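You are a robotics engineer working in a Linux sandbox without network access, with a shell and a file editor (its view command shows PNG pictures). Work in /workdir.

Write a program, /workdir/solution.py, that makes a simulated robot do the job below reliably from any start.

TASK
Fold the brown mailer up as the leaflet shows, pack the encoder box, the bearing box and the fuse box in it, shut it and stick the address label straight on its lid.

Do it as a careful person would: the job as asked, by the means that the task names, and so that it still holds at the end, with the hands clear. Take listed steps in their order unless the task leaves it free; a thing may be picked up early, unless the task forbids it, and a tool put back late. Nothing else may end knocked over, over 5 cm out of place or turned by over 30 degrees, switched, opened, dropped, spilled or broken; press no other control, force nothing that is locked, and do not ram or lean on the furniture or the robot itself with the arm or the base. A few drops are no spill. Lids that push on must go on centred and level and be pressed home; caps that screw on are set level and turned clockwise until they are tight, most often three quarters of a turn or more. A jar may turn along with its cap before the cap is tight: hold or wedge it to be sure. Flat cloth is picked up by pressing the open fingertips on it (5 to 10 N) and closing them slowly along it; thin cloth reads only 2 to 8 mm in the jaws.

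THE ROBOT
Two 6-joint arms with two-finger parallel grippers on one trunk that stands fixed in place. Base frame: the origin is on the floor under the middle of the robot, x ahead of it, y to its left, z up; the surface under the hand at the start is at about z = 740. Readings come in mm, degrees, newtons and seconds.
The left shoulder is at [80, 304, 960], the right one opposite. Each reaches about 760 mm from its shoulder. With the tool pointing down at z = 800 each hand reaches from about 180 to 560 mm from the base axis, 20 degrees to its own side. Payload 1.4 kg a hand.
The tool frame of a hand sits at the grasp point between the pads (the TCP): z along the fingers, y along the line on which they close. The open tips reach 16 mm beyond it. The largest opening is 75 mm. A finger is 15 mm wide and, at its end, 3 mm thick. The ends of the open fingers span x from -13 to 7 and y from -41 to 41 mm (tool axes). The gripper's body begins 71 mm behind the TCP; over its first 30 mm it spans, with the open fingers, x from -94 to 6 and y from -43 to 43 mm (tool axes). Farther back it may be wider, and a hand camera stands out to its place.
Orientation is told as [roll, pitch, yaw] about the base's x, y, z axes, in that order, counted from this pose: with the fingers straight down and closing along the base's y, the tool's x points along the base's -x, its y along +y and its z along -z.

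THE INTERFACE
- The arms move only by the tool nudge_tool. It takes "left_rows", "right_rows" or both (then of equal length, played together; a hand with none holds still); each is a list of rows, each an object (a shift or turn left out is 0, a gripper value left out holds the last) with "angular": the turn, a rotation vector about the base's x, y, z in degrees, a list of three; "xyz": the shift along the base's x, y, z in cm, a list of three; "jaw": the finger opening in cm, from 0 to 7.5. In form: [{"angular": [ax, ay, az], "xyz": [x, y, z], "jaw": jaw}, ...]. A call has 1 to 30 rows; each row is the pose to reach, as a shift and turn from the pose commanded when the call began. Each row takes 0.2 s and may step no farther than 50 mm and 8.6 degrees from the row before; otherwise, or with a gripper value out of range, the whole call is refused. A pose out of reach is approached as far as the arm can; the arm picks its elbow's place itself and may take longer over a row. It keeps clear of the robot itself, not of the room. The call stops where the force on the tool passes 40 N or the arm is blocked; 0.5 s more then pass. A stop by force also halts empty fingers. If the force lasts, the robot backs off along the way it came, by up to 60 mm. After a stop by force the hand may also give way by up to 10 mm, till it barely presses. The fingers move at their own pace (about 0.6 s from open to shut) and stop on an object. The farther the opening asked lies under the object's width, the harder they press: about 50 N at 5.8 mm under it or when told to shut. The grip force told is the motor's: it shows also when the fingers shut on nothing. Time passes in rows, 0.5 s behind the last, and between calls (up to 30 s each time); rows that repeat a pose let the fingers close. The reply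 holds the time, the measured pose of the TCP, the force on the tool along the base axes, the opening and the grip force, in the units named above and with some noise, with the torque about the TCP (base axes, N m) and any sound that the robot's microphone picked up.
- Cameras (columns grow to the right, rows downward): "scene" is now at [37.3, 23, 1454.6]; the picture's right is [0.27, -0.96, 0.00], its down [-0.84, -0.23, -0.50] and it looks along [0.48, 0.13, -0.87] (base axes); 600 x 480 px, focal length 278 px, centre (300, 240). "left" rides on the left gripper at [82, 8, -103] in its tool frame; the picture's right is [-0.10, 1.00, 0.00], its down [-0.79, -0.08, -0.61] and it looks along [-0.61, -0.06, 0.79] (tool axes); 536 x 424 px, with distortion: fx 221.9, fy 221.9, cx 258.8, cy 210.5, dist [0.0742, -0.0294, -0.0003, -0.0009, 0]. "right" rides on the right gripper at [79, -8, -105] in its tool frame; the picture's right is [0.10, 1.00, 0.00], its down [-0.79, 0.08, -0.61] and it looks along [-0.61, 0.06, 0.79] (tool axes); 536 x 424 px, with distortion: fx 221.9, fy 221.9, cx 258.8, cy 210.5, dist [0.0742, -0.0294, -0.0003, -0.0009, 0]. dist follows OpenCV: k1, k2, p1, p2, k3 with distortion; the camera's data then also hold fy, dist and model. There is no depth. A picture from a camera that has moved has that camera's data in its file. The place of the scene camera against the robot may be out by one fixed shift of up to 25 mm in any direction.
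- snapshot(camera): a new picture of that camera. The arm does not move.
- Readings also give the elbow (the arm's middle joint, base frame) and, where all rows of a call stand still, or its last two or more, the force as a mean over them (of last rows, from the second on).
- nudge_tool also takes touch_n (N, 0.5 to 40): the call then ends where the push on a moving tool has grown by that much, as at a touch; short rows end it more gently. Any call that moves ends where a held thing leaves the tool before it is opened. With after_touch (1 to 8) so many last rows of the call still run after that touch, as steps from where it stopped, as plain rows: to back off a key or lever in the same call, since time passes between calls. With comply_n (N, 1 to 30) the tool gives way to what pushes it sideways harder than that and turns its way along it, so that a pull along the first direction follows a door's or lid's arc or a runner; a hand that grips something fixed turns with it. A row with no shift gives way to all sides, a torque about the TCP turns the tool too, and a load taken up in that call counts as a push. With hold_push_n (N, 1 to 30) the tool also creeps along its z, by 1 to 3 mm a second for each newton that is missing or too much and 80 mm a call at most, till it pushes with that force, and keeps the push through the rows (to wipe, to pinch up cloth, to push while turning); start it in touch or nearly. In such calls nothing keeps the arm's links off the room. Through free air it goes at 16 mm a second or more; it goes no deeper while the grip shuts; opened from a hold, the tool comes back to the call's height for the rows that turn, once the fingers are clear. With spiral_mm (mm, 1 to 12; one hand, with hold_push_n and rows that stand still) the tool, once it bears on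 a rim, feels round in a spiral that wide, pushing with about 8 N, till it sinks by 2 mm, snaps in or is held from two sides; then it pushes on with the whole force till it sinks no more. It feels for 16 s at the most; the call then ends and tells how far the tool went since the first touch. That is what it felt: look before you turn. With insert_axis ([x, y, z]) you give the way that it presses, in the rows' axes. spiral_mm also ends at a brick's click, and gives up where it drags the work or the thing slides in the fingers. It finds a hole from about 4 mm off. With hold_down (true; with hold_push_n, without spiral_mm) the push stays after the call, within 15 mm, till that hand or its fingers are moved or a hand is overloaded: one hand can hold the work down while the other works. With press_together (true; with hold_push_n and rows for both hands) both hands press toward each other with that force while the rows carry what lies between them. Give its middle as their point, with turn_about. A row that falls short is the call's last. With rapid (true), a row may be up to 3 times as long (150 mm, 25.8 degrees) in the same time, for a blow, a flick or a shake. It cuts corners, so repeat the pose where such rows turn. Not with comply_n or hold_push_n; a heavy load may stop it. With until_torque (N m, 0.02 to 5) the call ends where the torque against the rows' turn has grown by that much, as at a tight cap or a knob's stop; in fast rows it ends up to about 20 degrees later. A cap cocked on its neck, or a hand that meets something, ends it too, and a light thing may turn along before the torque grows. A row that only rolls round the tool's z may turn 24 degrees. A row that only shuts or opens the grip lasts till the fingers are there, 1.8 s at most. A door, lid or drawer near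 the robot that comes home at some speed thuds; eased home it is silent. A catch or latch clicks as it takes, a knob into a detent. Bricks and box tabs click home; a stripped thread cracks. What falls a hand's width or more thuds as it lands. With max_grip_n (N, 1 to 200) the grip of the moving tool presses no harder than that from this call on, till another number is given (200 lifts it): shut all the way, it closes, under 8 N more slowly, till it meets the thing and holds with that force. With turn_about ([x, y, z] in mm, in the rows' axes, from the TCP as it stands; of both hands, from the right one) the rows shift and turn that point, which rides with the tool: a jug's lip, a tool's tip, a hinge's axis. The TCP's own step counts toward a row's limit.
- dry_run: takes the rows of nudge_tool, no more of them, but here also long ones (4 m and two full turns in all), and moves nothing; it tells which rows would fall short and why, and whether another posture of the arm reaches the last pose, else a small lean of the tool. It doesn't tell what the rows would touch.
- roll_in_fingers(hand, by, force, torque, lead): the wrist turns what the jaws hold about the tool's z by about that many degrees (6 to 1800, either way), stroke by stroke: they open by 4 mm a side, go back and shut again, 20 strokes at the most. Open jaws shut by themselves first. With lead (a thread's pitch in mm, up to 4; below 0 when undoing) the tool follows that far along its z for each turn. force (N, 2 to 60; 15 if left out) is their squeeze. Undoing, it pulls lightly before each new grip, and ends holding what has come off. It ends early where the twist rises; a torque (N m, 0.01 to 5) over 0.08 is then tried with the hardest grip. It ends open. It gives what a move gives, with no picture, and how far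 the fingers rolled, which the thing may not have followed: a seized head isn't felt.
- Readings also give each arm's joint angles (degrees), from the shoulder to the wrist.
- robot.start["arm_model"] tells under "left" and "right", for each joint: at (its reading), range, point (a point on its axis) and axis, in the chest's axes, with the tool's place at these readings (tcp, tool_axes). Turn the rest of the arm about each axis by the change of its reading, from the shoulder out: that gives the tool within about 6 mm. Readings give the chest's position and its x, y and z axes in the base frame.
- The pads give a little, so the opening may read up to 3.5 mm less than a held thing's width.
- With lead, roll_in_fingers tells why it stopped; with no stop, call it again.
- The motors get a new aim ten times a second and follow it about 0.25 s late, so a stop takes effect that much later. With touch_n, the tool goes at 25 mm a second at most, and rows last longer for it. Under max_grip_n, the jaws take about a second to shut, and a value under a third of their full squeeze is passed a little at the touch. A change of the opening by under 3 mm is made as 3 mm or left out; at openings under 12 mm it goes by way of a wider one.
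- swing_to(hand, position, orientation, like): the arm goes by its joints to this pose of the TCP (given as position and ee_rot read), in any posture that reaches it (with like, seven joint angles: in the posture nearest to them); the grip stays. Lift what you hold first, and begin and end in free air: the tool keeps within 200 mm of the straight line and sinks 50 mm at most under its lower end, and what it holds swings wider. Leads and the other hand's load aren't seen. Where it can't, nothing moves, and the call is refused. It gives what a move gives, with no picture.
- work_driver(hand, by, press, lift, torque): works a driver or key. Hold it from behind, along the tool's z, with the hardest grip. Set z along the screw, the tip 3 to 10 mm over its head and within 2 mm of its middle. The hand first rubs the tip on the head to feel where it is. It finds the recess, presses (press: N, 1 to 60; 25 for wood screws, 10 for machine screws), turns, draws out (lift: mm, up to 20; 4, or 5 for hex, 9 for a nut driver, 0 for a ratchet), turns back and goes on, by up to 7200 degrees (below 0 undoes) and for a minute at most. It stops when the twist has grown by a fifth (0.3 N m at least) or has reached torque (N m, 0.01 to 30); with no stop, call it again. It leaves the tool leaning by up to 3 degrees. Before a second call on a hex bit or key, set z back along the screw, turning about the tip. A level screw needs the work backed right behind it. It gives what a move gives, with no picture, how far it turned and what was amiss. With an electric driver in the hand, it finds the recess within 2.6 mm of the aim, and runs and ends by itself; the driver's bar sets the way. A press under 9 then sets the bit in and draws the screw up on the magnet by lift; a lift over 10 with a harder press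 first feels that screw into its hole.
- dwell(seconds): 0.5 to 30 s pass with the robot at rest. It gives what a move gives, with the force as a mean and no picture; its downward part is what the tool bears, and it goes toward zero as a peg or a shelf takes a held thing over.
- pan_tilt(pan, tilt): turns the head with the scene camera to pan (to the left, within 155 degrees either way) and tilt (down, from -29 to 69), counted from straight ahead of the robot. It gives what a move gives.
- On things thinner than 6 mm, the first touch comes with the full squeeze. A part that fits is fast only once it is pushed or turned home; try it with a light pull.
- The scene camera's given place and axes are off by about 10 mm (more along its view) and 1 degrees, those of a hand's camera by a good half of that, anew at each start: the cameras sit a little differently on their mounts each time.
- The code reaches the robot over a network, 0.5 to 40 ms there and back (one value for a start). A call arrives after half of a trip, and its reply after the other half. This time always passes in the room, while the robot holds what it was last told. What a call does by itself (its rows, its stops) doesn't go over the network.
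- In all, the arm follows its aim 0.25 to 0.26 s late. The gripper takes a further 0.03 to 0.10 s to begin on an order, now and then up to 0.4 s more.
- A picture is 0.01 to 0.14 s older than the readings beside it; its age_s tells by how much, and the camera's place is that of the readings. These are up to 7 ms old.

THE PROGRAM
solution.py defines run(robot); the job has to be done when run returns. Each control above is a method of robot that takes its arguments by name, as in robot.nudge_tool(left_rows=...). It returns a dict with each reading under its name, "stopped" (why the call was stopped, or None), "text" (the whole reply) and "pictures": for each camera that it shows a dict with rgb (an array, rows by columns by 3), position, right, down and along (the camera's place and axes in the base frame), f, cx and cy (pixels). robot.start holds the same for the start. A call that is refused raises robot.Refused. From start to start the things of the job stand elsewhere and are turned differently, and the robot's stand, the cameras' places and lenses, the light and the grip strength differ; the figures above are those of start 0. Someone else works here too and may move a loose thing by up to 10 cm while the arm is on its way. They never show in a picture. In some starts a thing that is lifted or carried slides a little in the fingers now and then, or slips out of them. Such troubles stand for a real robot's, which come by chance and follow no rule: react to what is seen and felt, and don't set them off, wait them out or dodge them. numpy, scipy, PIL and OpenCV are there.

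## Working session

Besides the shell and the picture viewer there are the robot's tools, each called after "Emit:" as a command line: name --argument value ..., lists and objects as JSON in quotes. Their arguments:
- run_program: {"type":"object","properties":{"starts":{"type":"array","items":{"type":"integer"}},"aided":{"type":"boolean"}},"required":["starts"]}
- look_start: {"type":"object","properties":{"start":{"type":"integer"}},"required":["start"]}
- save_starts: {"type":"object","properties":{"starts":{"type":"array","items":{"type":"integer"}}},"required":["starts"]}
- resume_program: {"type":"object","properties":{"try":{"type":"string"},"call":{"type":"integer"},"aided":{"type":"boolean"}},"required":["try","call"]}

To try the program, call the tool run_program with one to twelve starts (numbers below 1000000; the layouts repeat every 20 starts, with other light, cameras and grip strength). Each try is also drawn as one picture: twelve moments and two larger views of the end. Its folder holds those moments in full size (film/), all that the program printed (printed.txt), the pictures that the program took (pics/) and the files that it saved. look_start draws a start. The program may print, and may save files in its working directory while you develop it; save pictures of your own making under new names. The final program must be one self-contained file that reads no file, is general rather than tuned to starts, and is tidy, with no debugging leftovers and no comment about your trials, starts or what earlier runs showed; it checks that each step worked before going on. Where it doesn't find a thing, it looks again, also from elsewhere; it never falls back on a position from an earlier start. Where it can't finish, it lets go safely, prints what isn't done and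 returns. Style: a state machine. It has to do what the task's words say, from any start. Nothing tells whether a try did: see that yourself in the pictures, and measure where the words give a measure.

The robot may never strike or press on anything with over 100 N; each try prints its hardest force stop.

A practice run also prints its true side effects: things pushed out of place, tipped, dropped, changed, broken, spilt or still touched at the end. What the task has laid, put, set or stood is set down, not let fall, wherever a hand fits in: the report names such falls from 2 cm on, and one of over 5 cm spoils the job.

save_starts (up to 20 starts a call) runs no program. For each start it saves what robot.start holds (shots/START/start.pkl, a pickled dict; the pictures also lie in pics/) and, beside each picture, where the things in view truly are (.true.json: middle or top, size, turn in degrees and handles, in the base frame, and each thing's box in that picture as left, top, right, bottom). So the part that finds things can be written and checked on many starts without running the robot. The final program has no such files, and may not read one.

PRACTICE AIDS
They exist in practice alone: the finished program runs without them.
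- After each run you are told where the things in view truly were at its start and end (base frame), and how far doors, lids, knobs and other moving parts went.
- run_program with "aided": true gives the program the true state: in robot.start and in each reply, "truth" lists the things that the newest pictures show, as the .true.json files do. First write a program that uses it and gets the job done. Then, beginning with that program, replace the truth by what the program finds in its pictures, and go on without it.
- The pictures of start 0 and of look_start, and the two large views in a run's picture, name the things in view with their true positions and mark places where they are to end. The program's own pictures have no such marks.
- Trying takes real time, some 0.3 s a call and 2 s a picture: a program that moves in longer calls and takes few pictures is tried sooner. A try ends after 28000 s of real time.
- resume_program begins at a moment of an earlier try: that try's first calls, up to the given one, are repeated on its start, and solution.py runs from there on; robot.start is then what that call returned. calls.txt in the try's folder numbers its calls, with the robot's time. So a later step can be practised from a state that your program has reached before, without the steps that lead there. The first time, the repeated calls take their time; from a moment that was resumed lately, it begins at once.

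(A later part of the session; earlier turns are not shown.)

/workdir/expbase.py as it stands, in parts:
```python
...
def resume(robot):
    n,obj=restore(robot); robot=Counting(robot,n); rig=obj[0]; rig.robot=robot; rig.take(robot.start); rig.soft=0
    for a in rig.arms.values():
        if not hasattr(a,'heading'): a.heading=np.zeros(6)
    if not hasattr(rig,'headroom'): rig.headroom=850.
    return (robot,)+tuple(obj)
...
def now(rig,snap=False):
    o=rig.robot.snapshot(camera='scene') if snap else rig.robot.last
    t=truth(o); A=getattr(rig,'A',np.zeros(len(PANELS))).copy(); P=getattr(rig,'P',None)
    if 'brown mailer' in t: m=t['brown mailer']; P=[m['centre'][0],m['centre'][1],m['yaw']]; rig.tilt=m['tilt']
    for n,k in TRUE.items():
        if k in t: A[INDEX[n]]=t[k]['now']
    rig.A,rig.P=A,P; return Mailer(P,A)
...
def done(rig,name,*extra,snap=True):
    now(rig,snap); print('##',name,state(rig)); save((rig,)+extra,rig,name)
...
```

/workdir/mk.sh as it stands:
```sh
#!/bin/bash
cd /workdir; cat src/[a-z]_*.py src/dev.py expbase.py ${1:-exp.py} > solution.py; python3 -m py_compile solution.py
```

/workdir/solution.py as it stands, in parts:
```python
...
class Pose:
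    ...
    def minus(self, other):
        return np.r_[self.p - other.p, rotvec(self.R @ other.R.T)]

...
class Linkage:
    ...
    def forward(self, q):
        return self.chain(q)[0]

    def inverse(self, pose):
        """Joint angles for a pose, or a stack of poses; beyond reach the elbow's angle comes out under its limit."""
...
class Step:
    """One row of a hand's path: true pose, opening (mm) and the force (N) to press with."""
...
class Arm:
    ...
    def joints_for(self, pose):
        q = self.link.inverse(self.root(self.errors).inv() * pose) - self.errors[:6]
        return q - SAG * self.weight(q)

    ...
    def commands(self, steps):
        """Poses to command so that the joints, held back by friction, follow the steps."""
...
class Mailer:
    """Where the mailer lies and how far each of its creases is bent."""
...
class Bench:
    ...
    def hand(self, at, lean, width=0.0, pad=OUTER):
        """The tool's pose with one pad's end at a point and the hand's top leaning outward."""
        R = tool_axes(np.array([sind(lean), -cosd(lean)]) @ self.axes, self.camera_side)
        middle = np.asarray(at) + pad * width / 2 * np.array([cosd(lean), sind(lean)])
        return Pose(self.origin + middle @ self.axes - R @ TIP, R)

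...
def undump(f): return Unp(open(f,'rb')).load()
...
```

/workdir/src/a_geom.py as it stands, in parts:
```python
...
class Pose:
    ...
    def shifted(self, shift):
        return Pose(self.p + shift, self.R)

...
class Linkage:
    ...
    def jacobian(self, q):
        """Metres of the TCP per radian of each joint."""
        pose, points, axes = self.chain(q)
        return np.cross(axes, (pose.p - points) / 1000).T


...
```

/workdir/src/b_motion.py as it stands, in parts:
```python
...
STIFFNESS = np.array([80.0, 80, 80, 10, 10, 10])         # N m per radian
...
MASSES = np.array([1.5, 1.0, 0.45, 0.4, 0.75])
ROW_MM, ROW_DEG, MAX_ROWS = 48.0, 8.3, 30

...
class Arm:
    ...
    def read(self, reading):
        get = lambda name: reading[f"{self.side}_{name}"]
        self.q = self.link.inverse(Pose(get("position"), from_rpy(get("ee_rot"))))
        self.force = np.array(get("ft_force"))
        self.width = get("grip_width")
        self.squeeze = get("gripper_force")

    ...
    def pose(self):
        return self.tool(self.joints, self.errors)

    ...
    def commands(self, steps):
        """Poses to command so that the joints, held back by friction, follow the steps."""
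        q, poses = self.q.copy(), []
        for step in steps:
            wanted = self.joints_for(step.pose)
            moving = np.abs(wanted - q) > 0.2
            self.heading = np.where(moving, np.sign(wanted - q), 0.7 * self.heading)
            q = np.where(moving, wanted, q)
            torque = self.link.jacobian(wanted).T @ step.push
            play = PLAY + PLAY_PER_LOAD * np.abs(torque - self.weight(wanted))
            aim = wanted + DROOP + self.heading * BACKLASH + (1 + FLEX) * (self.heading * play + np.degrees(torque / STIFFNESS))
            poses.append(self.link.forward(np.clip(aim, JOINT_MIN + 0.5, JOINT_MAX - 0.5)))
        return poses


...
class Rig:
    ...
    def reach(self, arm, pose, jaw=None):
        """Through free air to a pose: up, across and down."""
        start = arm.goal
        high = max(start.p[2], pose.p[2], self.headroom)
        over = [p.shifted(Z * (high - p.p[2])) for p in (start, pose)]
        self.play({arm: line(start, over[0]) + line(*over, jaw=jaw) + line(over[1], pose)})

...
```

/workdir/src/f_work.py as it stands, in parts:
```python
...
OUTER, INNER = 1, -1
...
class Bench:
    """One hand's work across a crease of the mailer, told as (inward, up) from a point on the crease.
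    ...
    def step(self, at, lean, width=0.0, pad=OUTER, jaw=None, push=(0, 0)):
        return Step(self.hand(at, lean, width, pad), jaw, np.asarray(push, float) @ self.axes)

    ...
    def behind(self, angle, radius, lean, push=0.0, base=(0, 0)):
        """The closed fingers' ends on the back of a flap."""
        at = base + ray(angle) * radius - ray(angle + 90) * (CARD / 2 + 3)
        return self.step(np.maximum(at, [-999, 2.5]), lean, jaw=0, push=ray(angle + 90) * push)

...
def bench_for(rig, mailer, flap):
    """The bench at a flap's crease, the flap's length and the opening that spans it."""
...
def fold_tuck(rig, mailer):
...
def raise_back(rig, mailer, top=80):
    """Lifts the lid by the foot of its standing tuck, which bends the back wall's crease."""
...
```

```bash
cd /workdir && for r in 078 081 082 083 087; do echo "--- $r"; sed -n '/^def main/,$p' runs/${r}_start4/solution.py; done; cat runs/083_start4/printed.txt | cut -c1-220 | head -40
```

```text
--- 078
def main(robot):
    robot,rig,*M=resume(robot); L,R=rig.left,rig.right
    M=now(rig).pose
    def S(v,z,w,p,N=0,jaw=None,u=89.7):
        P,L.ref=wallhand(M,-1,u,v,z,w,p); return Step(P,jaw=w if jaw is None else jaw,push=-Z*N)
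    def sh(t): show(rig,f'{t} sq{L.squeeze:.0f} w{L.width:.1f} {tab(rig)}',M)
    keys=np.array([(0,40,56,0),(-16,32,40,10),(-31,22,28,21),(-31,19,16,21)],float)
    rig.play({L:[S(*(k0+(k1-k0)*x)) for k0,k1 in zip(keys,keys[1:]) for x in np.arange(1,5)/4]},settle=1); sh('pitched')
    rig.play({L:[S(-26,17,10,21,5,0)]},settle=4); sh(f'pinch')
    rig.play({L:[S(-26,14,10,21,16,0)]},settle=1); sh(f'press')
    rig.play({L:[S(-26,12,12,21,18,14)]},settle=4); sh(f'ease')
    rig.play({L:[S(-26,11,12,21,20,14)]},settle=2); sh(f'ease')
    save((rig,M),rig,'eased')
    for G in (4,8,14,25):
        rig.play({L:[S(-24,10,10,21,20,0)]},settle=5,max_grip_n=G); sh(f'pinch {G}')
    show(rig,'pic',M,'right'); show(rig,'pic',M,'left')
    rig.play({L:[Step(L.pose)]},settle=1)
    rig.play({L:[Step(L.goal,jaw=30)]*2},settle=1,max_grip_n=200); sh('open')
--- 081
def main(robot):
    robot,rig,*M=resume(robot); L,R=rig.left,rig.right
    M=now(rig).pose
    pl=Plane(rig,L,M,(-88.2,-5),-X,-Y)
    push3(pl,[(0,0,0,90,42),(0,0,0,60,42),(15,5,28,55,42),(45,8,30,40,42),(62,5,22,12,42),(90,8,22,10,40),(92,40,22,12,35),(92,70,25,14,30),(92,95,25,16,20),(92,105,25,18,15),(75,55,20,22,15),(50,45,15,25,15)])
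    rig.go(L,L.goal.shifted(Z*30+Y*30))
    show(rig,'off',now(rig).pose,'scene')
    save((rig,M),rig,'curled')
    m=now(rig)
    pl=Plane(rig,L,M,(-88.2,0),-X,-Y)
    vclose2(pl,m[('outer',-1)],m[('top',-1)]+m[('inner',-1)])
    save((rig,M),rig,'closed')
--- 082
def main(robot):
    robot,rig,*M=resume(robot); L,R=rig.left,rig.right
    m=now(rig); M=m.pose
    pl=Plane(rig,L,M,(-88.2,0),-X,-Y)
    vclose2(pl,51,70)
    show(rig,'off',M,'left')
    save((rig,M),rig,'closed')
--- 083
def main(robot):
    robot,rig,*M=resume(robot); L,R=rig.left,rig.right
    m=now(rig); M=m.pose; rig.soft=1
    def S(z,w,N=0,jaw=None,u=89.7,v=0,p=0):
        P,L.ref=wallhand(M,-1,u,v,z,w,p); return Step(P,jaw=w if jaw is None else jaw,push=-Z*N)
    def sh(t): show(rig,f'{t} sq{L.squeeze:.0f} w{L.width:.1f} {tab(rig)}',M)
    rig.play({L:line(L.goal,S(100,70).pose,jaw=70)},settle=1)
    rig.play({L:line(L.goal,S(75,70,u=140).pose,jaw=70)+[S(z,70,u=u) for z,u in ((62,138),(50,132),(42,120),(38,108),(36,98))]+[S(z,w,u=u) for z,w,u in((34,62,93),(30,52,90),(27,42,90),(25,32,90),(23,22,90),(22,15,90))]},settle=1); sh('in')
    save((rig,M),rig,'in')
    rig.play({L:[S(18,11,3),S(14,11,6),S(10,11,8)]},settle=2); sh('w11')
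    rig.play({L:[S(8,11,12),S(6,11,16)]},settle=2); sh('w11 down')
    rig.play({L:[Step(L.pose,jaw=30)]*2},settle=1); sh('open')
    rig.go(L,L.goal.shifted(Z*95),mm=20,settle=1); sh('off')
    save((rig,M),rig,'closed')
--- 087
def main(robot):
    robot,rig,*M=resume(robot); L,R=rig.left,rig.right; rig.soft=0
    unhold(rig,R,100); rig.go(R,PARK(R))
    for e in (-1,1):
        m=now(rig); M=m.pose; L.ref=TIP; F=m[('wall',e)]
        z=25; u=-35
        v0=e*(46.5+ 73*cosd(F)+8-37)
        H=lambda v,z,t=0:hand(M,[u,v,z],[0,e*sind(t),-cosd(t)],-X)
        A=H(v0,95)
        rig.play({L:line(L.goal,A,jaw=74)+line(A,H(v0,35),mm=20)},settle=1); show(rig,'over',M)
        keys=[(v0,35,74),(e*56,30,50),(e*50,25,30),(e*47,22,14),(e*46.5,22,0)]
        for k0,k1 in zip(keys,keys[1:]):
            rig.play({L:[Step(H(*(np.array(k0)+(np.array(k1)-k0)*x)[:2]),jaw=k0[2]+(k1[2]-k0[2])*x) for x in (.25,.5,.75,1)]},settle=2,max_grip_n=200); show(rig,f'pinch{k1} '+tab(rig),M)
        rig.play({L:[Step(H(e*46.5,20),push=-Z*5)]*2},settle=1); show(rig,'down',M)
        rig.play({L:[Step(H(e*46.5,20,t),push=-Z*5) for t in (3,6,9)]},settle=1); show(rig,'tilt',M)
        rig.play({L:[Step(H(e*46.5,22,0))]*2+[Step(H(e*46.5,22,0),jaw=j) for j in (12,25,40)]},settle=1); show(rig,'open',M)
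        rig.play({L:[Step(H(e*55,30),jaw=70)]*2+line(H(e*55,30),H(e*55,110),mm=20)},settle=1); show(rig,'off',M,'left')
    rig.go(L,PARK(L)); show(rig,'off',M,'scene')
    save((rig,M),rig,'front')
restored /workdir/runs/082_start4/ck_154_closed.pkl 0.2
[156] in sq4 w13.8 ang[ 87.7  73.8 101.5] end u75.9 z2.9: l tip[-92.1   1.6  25.1] e[-2.   1.6  3. ] F[2.7 4.2 0. ] w14 | M[416, 90, 741] -86 t0 F=42 B=46 Lo=88 Lt=74 Li=102 Lfe=88 Lbe=88
== checkpoint in: call 156 t=274.0
   SOUND 157 heard: click
call cut short: stopped in row 5 (left hand): the held thing left the tool; the commanded pose is now the measured one []
[157] w11 sq0 w10.7 ang[88.  83.  97.1] end u81.6 z1.3: l tip[-91.2   1.4  -1.2] e[0. 0. 0.] F[1.1 0.2 1.9] w11 | M[416, 90, 741] -86 t0 F=42 B=46 Lo=88 Lt=83 Li=97 Lfe=88 Lbe=88
[158] w11 down sq0 w10.6 ang[88.  83.  97.1] end u81.6 z1.3: l tip[-91.1   1.5   0.4] e[-1.4  1.4 -5.6] F[-1.6 -4.4 14.9] w11 | M[416, 90, 741] -86 t0 F=42 B=46 Lo=88 Lt=83 Li=97 Lfe=88 Lbe=88
[159] open sq0 w29.6 ang[87.4 83.1 96.3] end u80.7 z1.4: l tip[-99.3   0.8  -1.1] e[-7.8 -0.6 -1.7] F[ 0.9  2.9 -2.7] w30 | M[416, 90, 741] -86 t0 F=42 B=46 Lo=87 Lt=83 Li=96 Lfe=87 Lbe=87
[160] off sq0 w29.6 ang[87.4 83.1 96.3] end u80.7 z1.4: l tip[-94.5   1.5  96.2] e[-3.2 -0.   0.7] F[ 0.8 -0.2 -2. ] w30 | M[416, 90, 741] -86 t0 F=42 Lo=87 Lt=83 Li=96 Lfe=87 Lbe=87
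== checkpoint closed: call 160 t=280.1
```

```bash
cd /workdir && cat > exp.py <<'E'
def main(robot):
    robot,rig,*_=resume(robot); L,R=rig.left,rig.right
    m=now(rig); b=bench_for(rig,m,'tuck')[0]
    rig.reach(L,b.behind(0,84,40).pose.shifted(Z*30),0)
    fold_tuck(rig,now(rig)); done(rig,'tuck')
    raise_back(rig,now(rig)); done(rig,'back')
E
./mk.sh
```

```text
(no output)
```

Emit:
resume_program --try "092_start4" --call 65 --aided true

```text
start 4: the program ran to its end; ended at 109 s after 3 calls; force stops 0; side effects: parcel lid is still touched; picture: runs/093_start4/film.png
truly, at the start (base frame, mm): brown mailer middle [381.0, 39.0, 741.0], turned -94.0 degrees; encoder box middle [578.0, 373.0, 748.0], turned 28.0 degrees; brown mailer inside top [385.0, 39.0, 743.0], turned -94.0 degrees; bearing box middle [576.0, 457.0, 748.0], turned 180.0 degrees; fuse box middle [517.0, 258.0, 748.0], turned -120.0 degrees; address label middle [377.0, -287.0, 815.0], turned -67.0 degrees; label feeder middle [420.0, -268.0, 777.0], turned -67.0 degrees; brown mailer right inner wall middle [368.0, -165.0, 741.0], turned to -0.0 degrees (shut 90.0, open 0.0); brown mailer right wall top middle [371.0, -126.0, 741.0], turned to -0.0 degrees (shut 90.0, open 0.0); brown mailer right outer wall middle [373.0, -86.0, 741.0], turned to -0.0 degrees (shut 90.0, open 0.0); brown mailer right front ear middle [293.0, -61.0, 741.0], turned to -0.0 degrees (shut 90.0, open 0.0); brown mailer right back ear middle [456.0, -71.0, 741.0], turned to 0.0 degrees (shut 90.0, open 0.0); brown mailer left inner wall middle [394.0, 242.0, 741.0], turned to -0.0 degrees (shut 90.0, open 0.0); brown mailer right lid wing middle [537.0, -74.0, 741.0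], turned to 0.0 degrees (shut 90.0, open 0.0)
truly, at the end (base frame, mm): brown mailer middle [364.0, 8.0, 742.0], turned -3.0 degrees; encoder box middle [578.0, 373.0, 748.0], turned 28.0 degrees; brown mailer inside top [365.0, 12.0, 743.0], turned -3.0 degrees; bearing box middle [576.0, 457.0, 748.0], turned 180.0 degrees; fuse box middle [293.0, 559.0, 748.0], turned -154.0 degrees; brown mailer lid middle [372.0, 173.0, 741.0], turned to 0.0 degrees (shut 90.0, open 0.0); brown mailer back wall middle [368.0, 91.0, 741.0], turned to -0.0 degrees (shut 90.0, open 0.0); brown mailer tuck flap middle [376.0, 249.0, 751.0], turned to 17.5 degrees (shut 90.0, open 0.0); brown mailer left lid wing middle [269.0, 176.0, 742.0], turned to 0.2 degrees (shut 90.0, open 0.0); brown mailer left back ear middle [263.0, 95.0, 742.0], turned to 0.3 degrees (shut 90.0, open 0.0); brown mailer right lid wing middle [476.0, 166.0, 742.0], turned to 0.3 degrees (shut 90.0, open 0.0); brown mailer right back ear middle [474.0, 85.0, 742.0], turned to 0.5 degrees (shut 90.0, open 0.0); brown mailer left outer wall middle [240.0, 14.0, 742.0], turned to 0.0 degrees (shut 90.0, open 0.0); brown mailer right outer wall middle [489.0, 2.0, 742.0], turned to 0.0 degrees (shut 90.0, open 0.0); brown mailer left wall top middle [200.0, 16.0, 742.0], turned to 0.1 degrees (shut 90.0, open 0.0); brown mailer front wall middle [361.0, -74.0, 741.0], turned to 0.0 degrees (shut 90.0, open 0.0)
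truly, parts that move: brown mailer right inner wall turns from 90 (shut) to 0 (open) degrees: -0 at the start, -0 to 0.3 on the way, 0.2 at the end; brown mailer right wall top turns from 90 (shut) to 0 (open) degrees: -0 at the start, -0 to 0.6 on the way, 0.1 at the end; brown mailer right outer wall turns from 90 (shut) to 0 (open) degrees: -0 at the start, -0 to 0.1 on the way, 0 at the end; brown mailer right front ear turns from 90 (shut) to 0 (open) degrees: -0 at the start, -0 to 0.3 on the way, 0.2 at the end; brown mailer right back ear turns from 90 (shut) to 0 (open) degrees: 0 at the start, 0 to 0.5 on the way, 0.5 at the end; brown mailer left inner wall turns from 90 (shut) to 0 (open) degrees: -0 at the start, -0 to 0.1 on the way, 0.1 at the end; brown mailer right lid wing turns from 90 (shut) to 0 (open) degrees: 0 at the start, 0 to 0.3 on the way, 0.3 at the end; brown mailer left wall top turns from 90 (shut) to 0 (open) degrees: -0 at the start, -0 to 0.6 on the way, 0.1 at the end
restored /workdir/runs/092_start4/ck_65_tc.pkl 0.4
call cut short: stopped in row 9 (right hand): the arm was blocked (hand on something outside); the commanded pose is now the measured one []
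[68] hold: r[-20.8 136.7  -1.5] e[0. 0. 0.] w0 M[364.   8.  -3.] 
aborted
```

```bash
cd /workdir && ls runs/093_start4 runs/093_start4/film; cat runs/093_start4/calls.txt | tail -4 | cut -c1-600
```

```text
runs/093_start4:
calls.txt
film
film.png
pics
printed.txt
solution.py

runs/093_start4/film:
00_47s.png
01_53s.png
02_60s.png
03_67s.png
04_72s.png
05_78s.png
06_84s.png
07_91s.png
08_98s.png
09_101s.png
10_107s.png
11_109s.png
65 100.6 s snapshot
66 103.8 s nudge_tool
67 106.6 s nudge_tool
68 109.4 s nudge_tool
```

View /workdir/runs/093_start4/film.png

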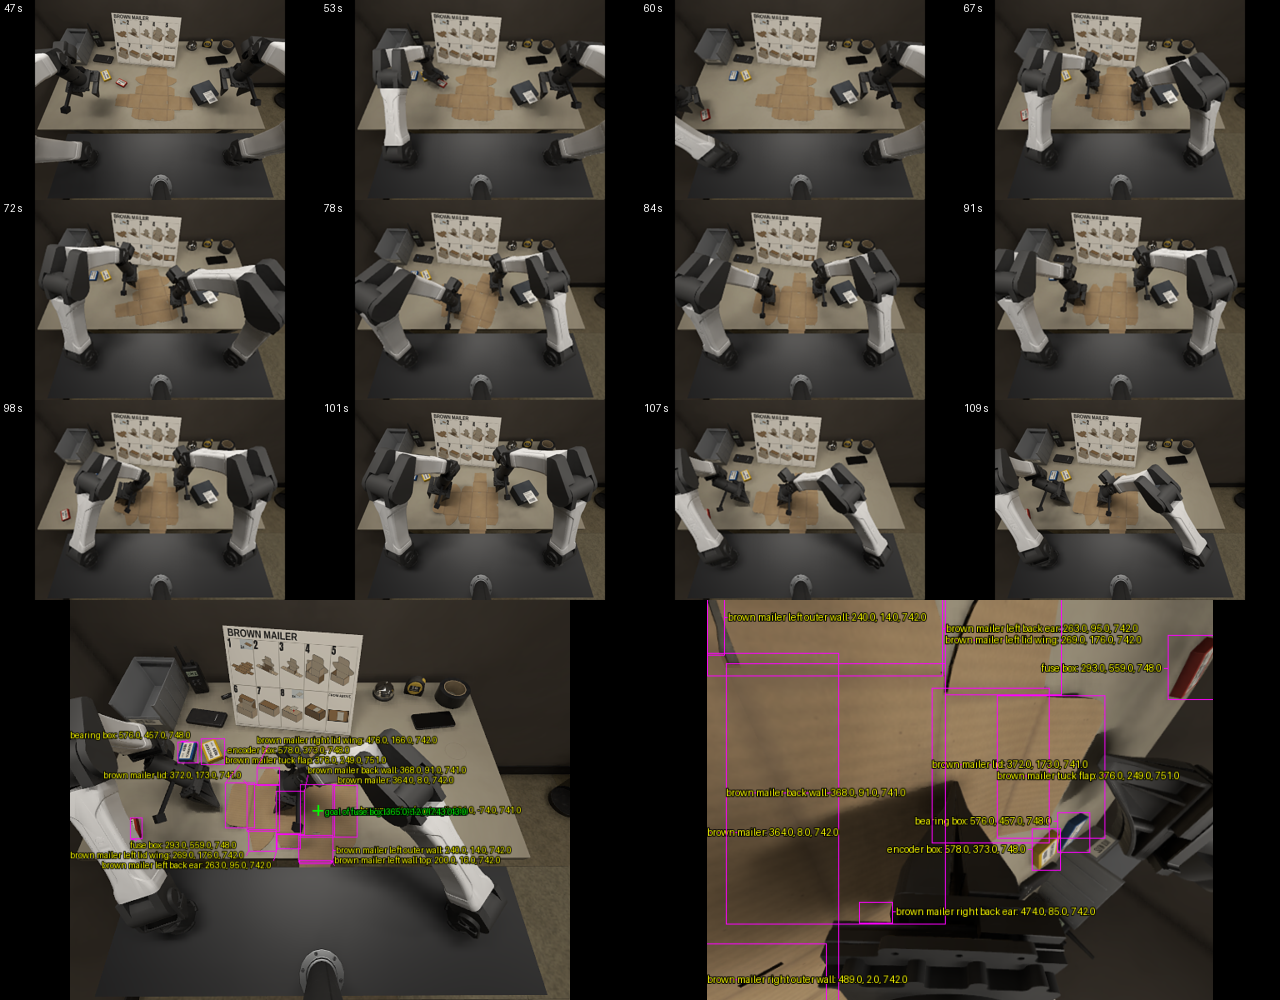

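```bash
cd /workdir && cat > t3.py <<'E'
from solution import *
n,t,l,r,obj=undump('runs/092_start4/ck_65_tc.pkl'); rig=obj[0]
m=Mailer(rig.P,rig.A); b=bench_for(rig,m,'tuck')[0]
for lean,N in ((36,22),(36,16),(25,22),(0,22)):
    pose=b.hand((72,1.5),-lean); R=rig.right; R.q=R.joints_for(pose); R.heading*=0
    c=R.commands([Step(pose,push=-Z*N)])[0]; print(lean,N,c.minus(R.link.forward(R.q)),R.link.inverse(c)-R.q)
pose=b.hand((72,1.5),0); R.q=R.joints_for(pose)
for f in (X*9,Y*9):
    c=R.commands([Step(pose,push=f)])[0]; print(f,c.minus(R.link.forward(R.q)),R.link.inverse(c)-R.q)
E
python3 t3.py; grep -h "blocked" runs/*/printed.txt | cut -c1-130 | sort | uniq -c | sort -rn | head
```

```text
36 22 [ -58.8 -106.9 -115.7  -26.9    9.2   -0.5] [ 0.   8.3  5.  14.  10.8 -3.9]
36 16 [-39.8 -74.1 -89.4 -19.4   6.7  -0.9] [ 0.   6.   3.6 10.2  7.8 -2.8]
25 22 [ -49.7 -100.4 -105.9  -24.2    7.4    0.5] [ 0.   8.4  4.9 10.5  9.6 -3. ]
0 22 [ -47.1  -91.8 -127.5  -24.3   11.1    1.2] [-0.   9.  11.5  5.7  5.  -1.4]
[9. 0. 0.] [ 43.  -35.8 -47.7  -6.9  -4.2  -5.3] [-3.3 -0.8 11.5 -7.6  7.8  0.1]
[0. 9. 0.] [-25.2  26.1 -35.7   3.1   4.3   1.1] [  2.1  -1.1  11.5 -10.7  -4.9   2.4]
      1 call cut short: stopped in row 9 (right hand): the arm was blocked (hand on something outside); the commanded pose is now the meas
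      1 call cut short: stopped in row 3 (right hand): the arm was blocked (hand on something outside); the commanded pose is now the meas
      1 call cut short: stopped in row 23 (right hand): the arm was blocked (hand on something outside); the commanded pose is now the mea
      1 call cut short: stopped in row 2 (right hand): the arm was blocked; the commanded pose is now the measured one ['right hand out of
```

```bash
cd /workdir && cat >> t3.py <<'E'
L=rig.left
for lean in (0,-20,-42):
    pose=b.hand((5,1.5),lean,69,INNER); L.q=L.joints_for(pose); L.heading*=0
    c=L.commands([Step(pose,push=-Z*22)])[0]; print('crack',lean,c.minus(L.link.forward(L.q)),L.link.inverse(c)-L.q)
m=Mailer((365,-20,0)); b=Bench(rig,m,(0,0),Y,-X)
for lean,N in((36,20),(25,22)):
    pose=b.hand((28,1.5),-lean); R.q=R.joints_for(pose); R.heading*=0
    c=R.commands([Step(pose,push=-Z*N)])[0]; print(lean,N,c.minus(R.link.forward(R.q)),R.link.inverse(c)-R.q)
E
python3 t3.py | tail -5
```

```text
crack 0 [  1.6   3.1 -35.2   0.9  -1.6  -0.1] [-0.   4.6  2.  -8.   1.1 -0.1]
crack -20 [  8.6 -19.8 -43.6  -6.2  -3.3   2.6] [  0.    4.6   1.8 -10.9  -5.2   2. ]
crack -42 [ 17.8 -40.8 -69.3 -13.3  -8.4   6.4] [ -0.    4.5   1.2 -17.1  -9.6   4. ]
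36 20 [-38.1 -52.  -60.2 -16.2   5.3  -0.3] [ 0.   5.2  2.9  4.8 12.3 -3.3]
25 22 [-41.9 -57.  -58.6 -15.8   6.    0.5] [-0.   6.   3.4  4.2 10.7 -2.8]
```

```bash
cd /workdir && python3 - <<'E'
import re
s=open('src/b_motion.py').read()
s=s.replace("""            torque = self.link.jacobian(wanted).T @ step.push
""","""            J = self.link.jacobian(wanted)
            torque = J.T @ step.push
            torque /= max(1, 1000 * np.linalg.norm(J @ (torque / STIFFNESS)) / MOST_STRAIN)
""")
s=s.replace("ROW_MM, ROW_DEG, MAX_ROWS","MOST_STRAIN = 80.0                                       # mm by which a command may lie beyond what the hand touches\nROW_MM, ROW_DEG, MAX_ROWS")
open('src/b_motion.py','w').write(s)
E
./mk.sh
```

```text
(no output)
```

Emit:
resume_program --try "092_start4" --call 65 --aided true

```text
start 4: the program ran to its end; ended at 144 s after 23 calls; force stops 0; side effects: none; picture: runs/094_start4/film.png
truly, at the start (base frame, mm): brown mailer middle [381.0, 39.0, 741.0], turned -94.0 degrees; encoder box middle [578.0, 373.0, 748.0], turned 28.0 degrees; brown mailer inside top [385.0, 39.0, 743.0], turned -94.0 degrees; bearing box middle [576.0, 457.0, 748.0], turned 180.0 degrees; fuse box middle [517.0, 258.0, 748.0], turned -120.0 degrees; address label middle [377.0, -287.0, 815.0], turned -67.0 degrees; label feeder middle [420.0, -268.0, 777.0], turned -67.0 degrees; brown mailer right inner wall middle [368.0, -165.0, 741.0], turned to -0.0 degrees (shut 90.0, open 0.0); brown mailer right wall top middle [371.0, -126.0, 741.0], turned to -0.0 degrees (shut 90.0, open 0.0); brown mailer right outer wall middle [373.0, -86.0, 741.0], turned to -0.0 degrees (shut 90.0, open 0.0); brown mailer right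 front ear middle [293.0, -61.0, 741.0], turned to -0.0 degrees (shut 90.0, open 0.0); brown mailer right back ear middle [456.0, -71.0, 741.0], turned to 0.0 degrees (shut 90.0, open 0.0); brown mailer left inner wall middle [394.0, 242.0, 741.0], turned to -0.0 degrees (shut 90.0, open 0.0); brown mailer right lid wing middle [537.0, -74.0, 741.0], turned to 0.0 degrees (shut 90.0, open 0.0)
truly, at the end (base frame, mm): brown mailer middle [364.0, 8.0, 742.0], turned -3.0 degrees; encoder box middle [578.0, 373.0, 748.0], turned 28.0 degrees; brown mailer inside top [365.0, 12.0, 743.0], turned -3.0 degrees; bearing box middle [576.0, 457.0, 748.0], turned 180.0 degrees; fuse box middle [293.0, 559.0, 748.0], turned -154.0 degrees; address label middle [377.0, -287.0, 815.0], turned -67.0 degrees; brown mailer front wall middle [360.0, -74.0, 742.0], turned to 0.1 degrees (shut 90.0, open 0.0); brown mailer tuck flap middle [374.0, 215.0, 775.0], turned to 93.2 degrees (shut 90.0, open 0.0); brown mailer back wall middle [368.0, 91.0, 741.0], turned to -0.0 degrees (shut 90.0, open 0.0); brown mailer left front ear middle [255.0, -68.0, 742.0], turned to 0.3 degrees (shut 90.0, open 0.0); brown mailer left outer wall middle [239.0, 14.0, 742.0], turned to 0.0 degrees (shut 90.0, open 0.0); brown mailer right front ear middle [466.0, -78.0, 742.0], turned to 0.2 degrees (shut 90.0, open 0.0); brown mailer right outer wall middle [489.0, 2.0, 742.0], turned to 0.0 degrees (shut 90.0, open 0.0); brown mailer lid middle [372.0, 173.0, 742.0], turned to 0.2 degrees (shut 90.0, open 0.0); brown mailer left back ear middle [263.0, 95.0, 742.0], turned to 0.3 degrees (shut 90.0, open 0.0); brown mailer right back ear middle [473.0, 84.0, 742.0], turned to 0.5 degrees (shut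 90.0, open 0.0)
truly, parts that move: brown mailer right inner wall turns from 90 (shut) to 0 (open) degrees: -0 at the start, -0 to -0 on the way, -0 at the end; brown mailer right wall top turns from 90 (shut) to 0 (open) degrees: -0 at the start, -0 to 0.1 on the way, 0.1 at the end; brown mailer right outer wall turns from 90 (shut) to 0 (open) degrees: -0 at the start, -0 to 0.1 on the way, 0 at the end; brown mailer right front ear turns from 90 (shut) to 0 (open) degrees: -0 at the start, -0 to 0.2 on the way, 0.2 at the end; brown mailer right back ear turns from 90 (shut) to 0 (open) degrees: 0 at the start, 0 to 0.5 on the way, 0.5 at the end; brown mailer left inner wall turns from 90 (shut) to 0 (open) degrees: -0 at the start, -0 to -0 on the way, -0 at the end; brown mailer right lid wing turns from 90 (shut) to 0 (open) degrees: 0 at the start, 0 to 0.3 on the way, 0.3 at the end; brown mailer tuck flap turns from 90 (shut) to 0 (open) degrees: 17.5 at the start, 17.5 to 172 on the way, 93.2 at the end
restored /workdir/runs/092_start4/ck_65_tc.pkl 0.4
[68] hold: r[-21.3 138.5  -0.6] e[-7.   1.3  2.4] w0 M[364.   8.  -3.] 
[70] enter: l[-12.7 294.8  -0.1] e[ 1.2  1.6 -1.1] w0 M[364.   8.  -3.] 
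[71] sweep: l[-15.3 174.1   5.6] e[-1.3 -3.   1.3] w0 M[364.   8.  -3.] T=172
[72] fold_tuck: l[-15.3 173.9   5.6] e[-1.2 -3.   2.4] w0 M[364.   8.  -3.] 
[73] fold_tuck: l[-13.3 221.8  38.7] e[ 0.7  0.9 -0.4] w0 M[364.   8.  -3.] T=93
[75] let_go: r[-16.8 139.9  35.5] e[4.2 1.8 5.9] w0 M[364.   8.  -3.] 
## tuck M[364.   8.  -3.] T=93
== checkpoint tuck: call 76 t=123.5
[78] hold: r[-17.7 -13.6  -1.5] e[-2.6 -0.1  1.5] w0 M[364.   8.  -3.] 
[80] enter: l[-14.7 224.4   2.6] e[ 0.4 -1.1 -0.9] w0 M[364.   8.  -3.] 
[81] raise_back: l[-17.6 212.    1.2] e[-2.4 -1.6 -2.3] w0 M[364.   8.  -3.] 
[82] raise_back: l[-17.4 198.4  57.5] e[-2.2 -4.1 -0.8] w0 M[364.   8.  -3.] B=2 Lid=2 T=101
[83] raise_back: l[-17.6 167.2 106.5] e[-2.4 -5.  -2.2] w0 M[364.   8.  -3.] B=-0 Lid=0 T=93
[84] raise_back: l[-18.6 119.4 142.4] e[-3.4 -6.7 -3.1] w0 M[364.   8.  -3.] 
[85] raise_back: l[-16.6  70.4 156.4] e[-1.5 -0.3 -7.5] w0 M[364.   8.  -3.] 
[86] raise_back: l[-15.9 192.3 123.4] e[-0.8 -0.3  0.2] w0 M[364.   8.  -3.] 
[87] let_go: r[-12.1 -11.5  31. ] e[5.3 1.6 2.4] w0 M[364.   8.  -3.] 
## back M[364.   8.  -3.] T=93
== checkpoint back: call 88 t=143.5
```

```bash
cd /workdir && grep -h "^restored" runs/0{6,7,8}*/printed.txt | sort | uniq -c; for r in 060 061 062 063 064 065 066 067 068 069 070 071 072 073 074 075; do echo "--- $r $(ls runs/${r}_*/ | grep ck_ | tr '\n' ' ') $(grep -h ^restored runs/${r}_*/printed.txt)"; done
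```

```text
      4 restored /workdir/runs/051_start4/ck_39_spun.pkl 0.2
      4 restored /workdir/runs/062_start4/ck_82_back.pkl 0.2
      3 restored /workdir/runs/066_start4/ck_98_front.pkl 1.2
      1 restored /workdir/runs/069_start4/ck_105_turned.pkl 0.2
      3 restored /workdir/runs/070_start4/ck_125_cracked.pkl 0.4
      2 restored /workdir/runs/071_start4/ck_138_curled.pkl 1.1
      1 restored /workdir/runs/072_start4/ck_151_closed.pkl 0.3
      5 restored /workdir/runs/074_start4/ck_140_up.pkl 0.1
      1 restored /workdir/runs/081_start4/ck_139_curled.pkl 0.9
      1 restored /workdir/runs/082_start4/ck_154_closed.pkl 0.2
      4 restored /workdir/runs/083_start4/ck_160_closed.pkl 0.1
--- 060  restored /workdir/runs/051_start4/ck_39_spun.pkl 0.2
--- 061  restored /workdir/runs/051_start4/ck_39_spun.pkl 0.2
--- 062 ck_72_cracked.pkl ck_82_back.pkl  restored /workdir/runs/051_start4/ck_39_spun.pkl 0.2
--- 063  restored /workdir/runs/062_start4/ck_82_back.pkl 0.2
--- 064  restored /workdir/runs/062_start4/ck_82_back.pkl 0.2
--- 065  restored /workdir/runs/062_start4/ck_82_back.pkl 0.2
--- 066 ck_98_front.pkl  restored /workdir/runs/062_start4/ck_82_back.pkl 0.2
--- 067 ck_106_turned.pkl  restored /workdir/runs/066_start4/ck_98_front.pkl 1.2
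--- 068 ck_106_turned.pkl  restored /workdir/runs/066_start4/ck_98_front.pkl 1.2
--- 069 ck_105_turned.pkl ck_116_ears.pkl  restored /workdir/runs/066_start4/ck_98_front.pkl 1.2
--- 070 ck_115_ears.pkl ck_125_cracked.pkl  restored /workdir/runs/069_start4/ck_105_turned.pkl 0.2
--- 071 ck_138_curled.pkl  restored /workdir/runs/070_start4/ck_125_cracked.pkl 0.4
--- 072 ck_151_closed.pkl  restored /workdir/runs/071_start4/ck_138_curled.pkl 1.1
--- 073 ck_161_pinched.pkl ck_168_closed.pkl  restored /workdir/runs/072_start4/ck_151_closed.pkl 0.3
--- 074 ck_140_up.pkl  restored /workdir/runs/071_start4/ck_138_curled.pkl 1.1
--- 075  restored /workdir/runs/074_start4/ck_140_up.pkl 0.1
```

```bash
cd /workdir && for r in 062 066 069 070; do echo "--- $r"; sed -n '/^def main/,$p' runs/${r}_start4/solution.py; done; sed -E 's/\| r tip[^|]*//' runs/062_start4/printed.txt | cut -c1-170 | tail -14;  sed -E 's/\| r tip[^|]*//' runs/081_start4/printed.txt | cut -c1-200 | head -16; sed -E 's/\| r tip[^|]*//' runs/082_start4/printed.txt | cut -c1-200 | head -16
```

```text
--- 062
def main(robot):
    robot,rig,*M=resume(robot); L,R=rig.left,rig.right
    rig.play({R:line(R.goal,PARK(R)),L:line(L.goal,Pose([250,450,930],from_rpy([0,-10,0])))})
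    swing_test(rig,R); swing_test(rig,R)
    pick(rig,L,'fuse box'); put(rig,L,above(L,np.array([330,520,743.]),30))
    strad(rig,L,now(rig).pose,(0,275),Y,-X,42,w0=70)
    rig.go(L,L.goal.shifted(Z*30))
    strad(rig,L,now(rig).pose,(-30,-119),-Y,-X,45)
    rig.go(L,L.goal.shifted(Z*30+Y*200))
    M=now(rig).pose
    holdw(rig,R,M([0,-28,0]),36)
    save((rig,M),rig,'cracked')
    p=Plane(rig,L,M,(0,46.5),Y,cam=-X)
    p.sweep([(0,245,38),(0,208,38),(35,200,38),(75,195,42),(90,140,42),(100,55,40),(143,55,35),(100,55,35),(70,62,50)])
    retreat(rig,L,40); show(rig,'off',M)
    save((rig,M),rig,'back')
--- 066
def main(robot):
    robot,rig,*M=resume(robot); L,R=rig.left,rig.right; M=now(rig).pose
    unhold(rig,R,30); rig.go(R,R.goal.shifted(Z*20-Y*110))
    rig.go(L,L.goal.shifted(Y*110+Z*20)); rig.go(L,Pose([235,330,925],from_rpy([0,-5,0]))); rig.go(L,Pose([235,80,925],from_rpy([0,-5,0])))
    holdw(rig,L,M([-45,2,0]),13,yaw=-12,N=15,high=120)
    p=Plane(rig,R,M,(45,-46.5),-Y,cam=-X)
    sweep(p,[(0,90,40),(0,60,40),(45,58,45),(90,58,45),(112,58,45),(90,58,45),(55,58,45)])
    retreat(rig,R,40); show(rig,'off',M)
    unhold(rig,L,110); show(rig,'off',M,'scene')
    save((rig,M),rig,'front')
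--- 069
def main(robot):
    robot,rig,*M=resume(robot); L,R=rig.left,rig.right
    rig.go(R,PARK(R))
    carry(rig,L,(385,95,-85))
    rig.go(L,L.goal.shifted(Y*200))
    M=now(rig).pose
    holdm(rig,R,M,70,-33,25)
    save((rig,M),rig,'turned')
    ear(rig,L,-1,-1,35,22)
    ear(rig,L,-1,1,47,10)
    show(rig,'off',now(rig).pose,'scene')
    save((rig,M),rig,'ears')
--- 070
def main(robot):
    robot,rig,*M=resume(robot); L,R=rig.left,rig.right
    M=now(rig).pose
    ear(rig,L,-1,-1,35,22)
    ear2(rig,L,-1,1,[(0,45,35,25),(40,45,35,25),(80,40,35,30),(115,30,30,40)])
    save((rig,M),rig,'ears')
    M=now(rig).pose
    rig.go(L,L.goal.shifted(Z*60))
    strad(rig,L,M,(-239.4,-24),-X,-Y,42,w0=74)
    show(rig,'off',now(rig).pose,'scene')
    save((rig,M),rig,'cracked')
[70] off sq0.2 w72.5 tilt33.1: l tip[-27.  -65.6  46.6] e[ 1.4 -5.   2.2] F[-0.4  0.8 -3.4] w72 | M[383, 60, 742] -11 t0 F=19
[72] hold: l tip[-69.6 110.3  94.3] e[-2.1  2.6  0.3] F[ 3.3  1.  -1. ] w72 | M[383, 60, 741] -11 t0 F=19
== checkpoint cracked: call 72 t=123.8
[73] behind: l tip[ -2.1 292.8  -1.6] e[-2.1  1.3 -2.6] F[-2.6 -2.1  2.1] w0 | M[383, 60, 741] -11 t0 F=19 T=19
[74] sweep[  0. 208.  38.]: l tip[ -2.2 266.1   0.4] e[-2.3 11.4 -0.4] F[ 3.5  8.5 -0.9] w0 | M[383, 60, 741] -11 t0 F=19 T=20
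[75] sweep[ 35. 200.  38.]: l tip[ -2.4 218.3 107.9] e[-2.2  5.1 -1.4] F[ 6.5  4.4 -1.3] w0 | M[383, 60, 742] -11 t0 F=19 B=18 Lid=13 T=31
[76] sweep[ 75. 195.  42.]: M[383, 60, 741] -11 t0 F=19 B=61 Lid=12 T=29
[77] sweep[ 90. 140.  42.]: l tip[ -0.2  50.  139.7] e[-0.2 -0.7  1. ] F[0.4 2.2 2.7] w0 | M[383, 60, 741] -11 t0 F=19 B=86 Lid=7 T=21
[78] sweep[100.  55.  40.]: l tip[-1.5 42.8 70.9] e[-1.4  1.7 17.2] F[-0.2  2.3  8.1] w0 | M[383, 60, 741] -11 t0 F=19 B=95 T=20
[79] sweep[143.  55.  35.]: l tip[ 0.9  7.5 48.2] e[ 0.9  2.6 12.7] F[-2.4  3.6  7.2] w0 | M[383, 60, 741] -11 t0 F=19 B=130 Lid=-6 T=18 Rw=-4
[80] sweep[100.  55.  35.]: l tip[-0.3 44.1 52.8] e[-0.3  2.8 -0.7] F[ 0.3  0.8 -2.3] w0 | M[383, 60, 741] -11 t0 F=19 B=96 T=18 Rw=-1
[81] sweep[70. 62. 50.]: l tip[-0.7 75.1 52.1] e[-0.7  3.  -3. ] F[-4.5 -1.6  0.9] w0 | M[383, 60, 741] -11 t0 F=19 B=65 T=18 Rw=-1
[82] off: l tip[  3.8 105.4  81.1] e[3.6 2.8 0.2] F[-0.3 -1.  -1.6] w0 | M[383, 60, 741] -11 t0 F=19 B=61 T=18 Rw=-1
== checkpoint back: call 82 t=141.3
restored /workdir/runs/070_start4/ck_125_cracked.pkl 0.4
[126] behind: l tip[-261.2   -4.2   -1. ] e[-2.8  0.8 -1.8] F[ 1.4 -3.4  2.4] w0 | M[417, 90, 741] -86 t0 F=50 B=44 Lt=-1 Li=18 Ro=1 Rw=-1
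[127] chain[ 0.  0.  0. 60. 42.]: l tip[-229.5   -4.8   -0.7] e[-1.2  0.2 -1.6] F[-2.9  4.1 -3.1] w0 | M[417, 90, 741] -86 t0 F=50 B=44 Li=19 Lfe=55 Ro=1
[128] chain[15.  5. 28. 55. 42.]: l tip[-205.    -4.6   58.6] e[0.4 0.4 0.9] F[-3.1  4.8 -2.7] w0 | M[417, 90, 741] -86 t0 F=50 B=44 Lo=14 Lt=7 Li=31 Lfe=55 Ro=1
[129] chain[45.  8. 30. 40. 42.]: l tip[-152.    -4.7   95.4] e[0.9 0.3 0.5] F[-2.9  5.7 -1.2] w0 | M[416, 90, 741] -85 t0 F=50 Lo=33 Lt=13 Li=50 Lfe=55 Lbe=56
[130] chain[62.  5. 22. 12. 42.]: l tip[-122.7   -6.5   84.6] e[ 6.3 -1.4  3.1] F[-2.3  0.3  2.2] w0 | M[416, 90, 741] -85 t0 F=45 Lo=64 Lt=7 Li=34 Lfe=69 Lbe=69
[131] chain[90.  8. 22. 10. 40.]: l tip[-76.2  -7.1  88.7] e[ 7.9 -1.9  0.1] F[-2.4  5.8 -0.2] w0 | M[416, 90, 741] -85 t0 F=44 Lo=93 Lt=7 Li=31 Lfe=94 Lbe=94
[132] chain[92. 40. 22. 12. 35.]: l tip[-65.   -7.   84.4] e[ 5.6 -1.8  0.4] F[-2.4 -2.3  1.7] w0 | M[416, 90, 741] -85 t0 F=44 Lo=99 Lt=11 Li=40 Lfe=102 Lbe=102
[133] chain[92. 70. 25. 14. 30.]: l tip[-59.9  -6.4  81.9] e[ 4.3 -1.3  6.4] F[-0.9 -5.7  5.3] w0 | M[416, 90, 741] -85 t0 F=44 B=45 Lo=101 Lt=15 Li=48 Lfe=105 Lbe=105
[134] chain[92. 95. 25. 16. 20.]: l tip[-66.1  -6.6  67.7] e[-2.9 -1.4  2.3] F[-1.  -3.9  3.7] w0 | M[416, 90, 741] -85 t0 F=44 B=45 Lo=87 Lt=71 Li=47 Lfe=87 Lbe=87
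[135] chain[ 92. 105.  25.  18.  15.]: l tip[-73.3  -6.5  57.8] e[-9.8 -1.5 -2.4] F[-2.7 -5.9  2.2] w0 | M[416, 90, 741] -85 t0 F=44 B=45 Lo=75 Lt=90 Li=45 Lfe=77 Lbe=78
[136] chain[75. 55. 20. 22. 15.]: l tip[-88.8  -6.7  86.7] e[-3.9 -1.7 -0.6] F[ 0.5 -0.2 -1.2] w0 | M[416, 90, 741] -85 t0 F=44 Lo=62 Lt=58 Li=30 Lfe=67 Lbe=68
[137] chain[50. 45. 15. 25. 15.]: l tip[-132.8   -4.    82.8] e[-3.   1.  -3.4] F[ 0.6  5.4 -1.1] w0 | M[416, 90, 741] -85 t0 F=44 Lo=51 Lt=45 Li=25 Lfe=58 Lbe=58
[139] off: l tip[-162.9    5.6  117.4] e[-3.2  4.4  1.2] F[ 1.4 -0.9 -1.8] w0 | M[416, 90, 741] -85 t0 F=44 B=45 Lo=51 Lt=45 Li=25 Lbe=58
== checkpoint curled: call 139 t=246.8
[140] ready sq0 w54.1 ang[51.  44.6 24.8] end u97.4 z123.6: l tip[-171.1   -0.1   64.8] e[-2.3  0.  -3.1] F[-0.8 -0.6  1.7] w54 | M[416, 90, 741] -85 t0 F=44 Lo=51 Lt=45 Li=25 Lfe=58 Lbe=58
restored /workdir/runs/081_start4/ck_139_curled.pkl 0.9
[140] ready sq0 w54.1 ang[51.  44.6 24.8] end u97.4 z123.6: l tip[-170.2    0.    65.9] e[-2.   0.1 -2. ] F[-1.2 -0.2  2.2] w54 | M[416, 90, 741] -85 t0 F=44 Lo=51 Lt=45 Li=25 Lfe=58 Lbe=58
[141] close[ 51.   45.  -11.7  54.    3.3] sq0 w54.0 ang[51.1 51.1 25.9] end u88.6 z118.2: l tip[-148.8   -1.6   55.8] e[-2.7 -1.4 -4.4] F[-2.5  4.5 -1.4] w54 | M[416, 90, 741] -85 t0 F=44 Lo=51 Lt=51
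[142] close[51.  45.  11.7 54.   3.3] sq0 w54.1 ang[54.3 67.2 32.5] end u63.1 z94.9: l tip[-130.1    0.2   44.7] e[-0.7  0.1  1.1] F[-1.5  0.1  2.3] w54 | M[416, 90, 741] -85 t0 F=44 Lo=54 Lt=67 Li=32
[143] close[61. 45. 20. 54.  0.] sq0 w54.1 ang[65.3 62.2 31.3] end u48.0 z96.1: l tip[-113.4    1.2   48.2] e[-2.7  1.3  0.7] F[-3.2  5.2 -1.2] w54 | M[416, 90, 741] -85 t0 F=44 Lo=65 Lt=62 Li=31 Lfe=
[144] close[65. 27. 25. 56.  0.] sq0 w57.1 ang[71.2 75.4 36.4] end u34.8 z67.7: l tip[-107.1   -1.4   42.9] e[ 1.7 -1.2  1.3] F[-0.3 -1.1 -1.9] w57 | M[416, 90, 741] -85 t0 F=44 B=45 Lo=71 Lt=75 Li=36
[145] close[90.  2. 32. 56.  0.] sq0 w57.2 ang[89.4 82.5 39.2] end u21.1 z35.6: l tip[-90.3  -1.6  42.3] e[-1.7 -1.8  2.8] F[-2.8 -6.5  1.3] w57 | M[416, 90, 741] -86 t0 F=44 B=45 Lo=89 Lt=82 Li=39 Lf
[146] close[90.  1. 58. 38.  0.] sq0 w37.7 ang[ 86.2 110.9  43.3] end u51.2 z7.3: l tip[-92.6   0.6  15.8] e[-3.7  0.6  2. ] F[ 0.4 -0.   3.6] w38 | M[416, 90, 741] -86 t0 F=44 B=45 Lo=86 Lt=111 Li=43
[147] close[90.  0. 64. 30.  0.] sq8 w30.2 ang[ 89.2 112.2  46.4] end u55.9 z3.0: l tip[-89.9   0.8  15.1] e[-0.1  0.7  7.6] F[0.4 2.6 7.4] w30 | M[416, 90, 741] -86 t0 F=44 B=45 Lo=89 Lt=112 Li=46 Lf
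[148] pinch sq32 w8.6 ang[ 89.4  70.1 110.1] end u82.0 z2.6: l tip[-90.2   0.3  14.3] e[-0.6  0.3  6.8] F[1.9 6.6 2.3] w9 | M[416, 90, 741] -86 t0 F=44 B=45 Lo=89 Lt=70 Li=110 Lfe=89 Lbe=89
[149] pinch sq32 w8.6 ang[ 89.4  70.1 110. ] end u81.9 z2.6: l tip[-90.4   0.9  15.3] e[-0.8  0.9  7.8] F[-0.7  2.2  8. ] w9 | M[416, 90, 741] -86 t0 F=44 B=45 Lo=89 Lt=70 Li=110 Lfe=89 Lbe=89
[150] ease sq2 w12.8 ang[ 86.6  74.  103.7] end u78.9 z2.7: l tip[-90.2   1.3  12.5] e[-0.6  1.2  5. ] F[-1.3  0.2  4. ] w13 | M[416, 90, 741] -86 t0 F=44 B=45 Lo=87 Lt=74 Li=104 Lfe=87 Lbe=87
[151] pinch sq60 w8.2 ang[ 89.7  67.5 112.6] end u82.0 z2.9: l tip[-90.    1.   12.3] e[-0.4  1.   4.8] F[-2.1 -2.7  6.9] w8 | M[416, 90, 741] -86 t0 F=44 B=45 Lo=90 Lt=68 Li=113 Lfe=89 Lbe=89
[152] open sq0 w30.4 ang[79.7 75.7 93.9] end u69.8 z6.5: l tip[-89.4   1.5   9.2] e[0.2 1.4 1.7] F[-0.8 -1.5  2.4] w30 | M[416, 90, 741] -86 t0 F=44 B=45 Lo=80 Lt=76 Li=94 Lfe=81 Lbe=81
[153] off sq0 w30.2 ang[52.4 60.6 63.5] end u58.9 z67.0: l tip[-90.6   0.  104.3] e[-0.9  0.   1.8] F[-1.1 -0.7 -1.7] w30 | M[416, 90, 741] -86 t0 F=43 Lo=52 Lt=61 Li=64 Lfe=59 Lbe=60
[154] off: l tip[-90.6   0.  104.3] e[-0.9  0.   1.8] F[-1.1 -0.7 -1.7] w30 | M[416, 90, 741] -86 t0 F=43 Lo=52 Lt=61 Li=64 Lfe=59 Lbe=60
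```

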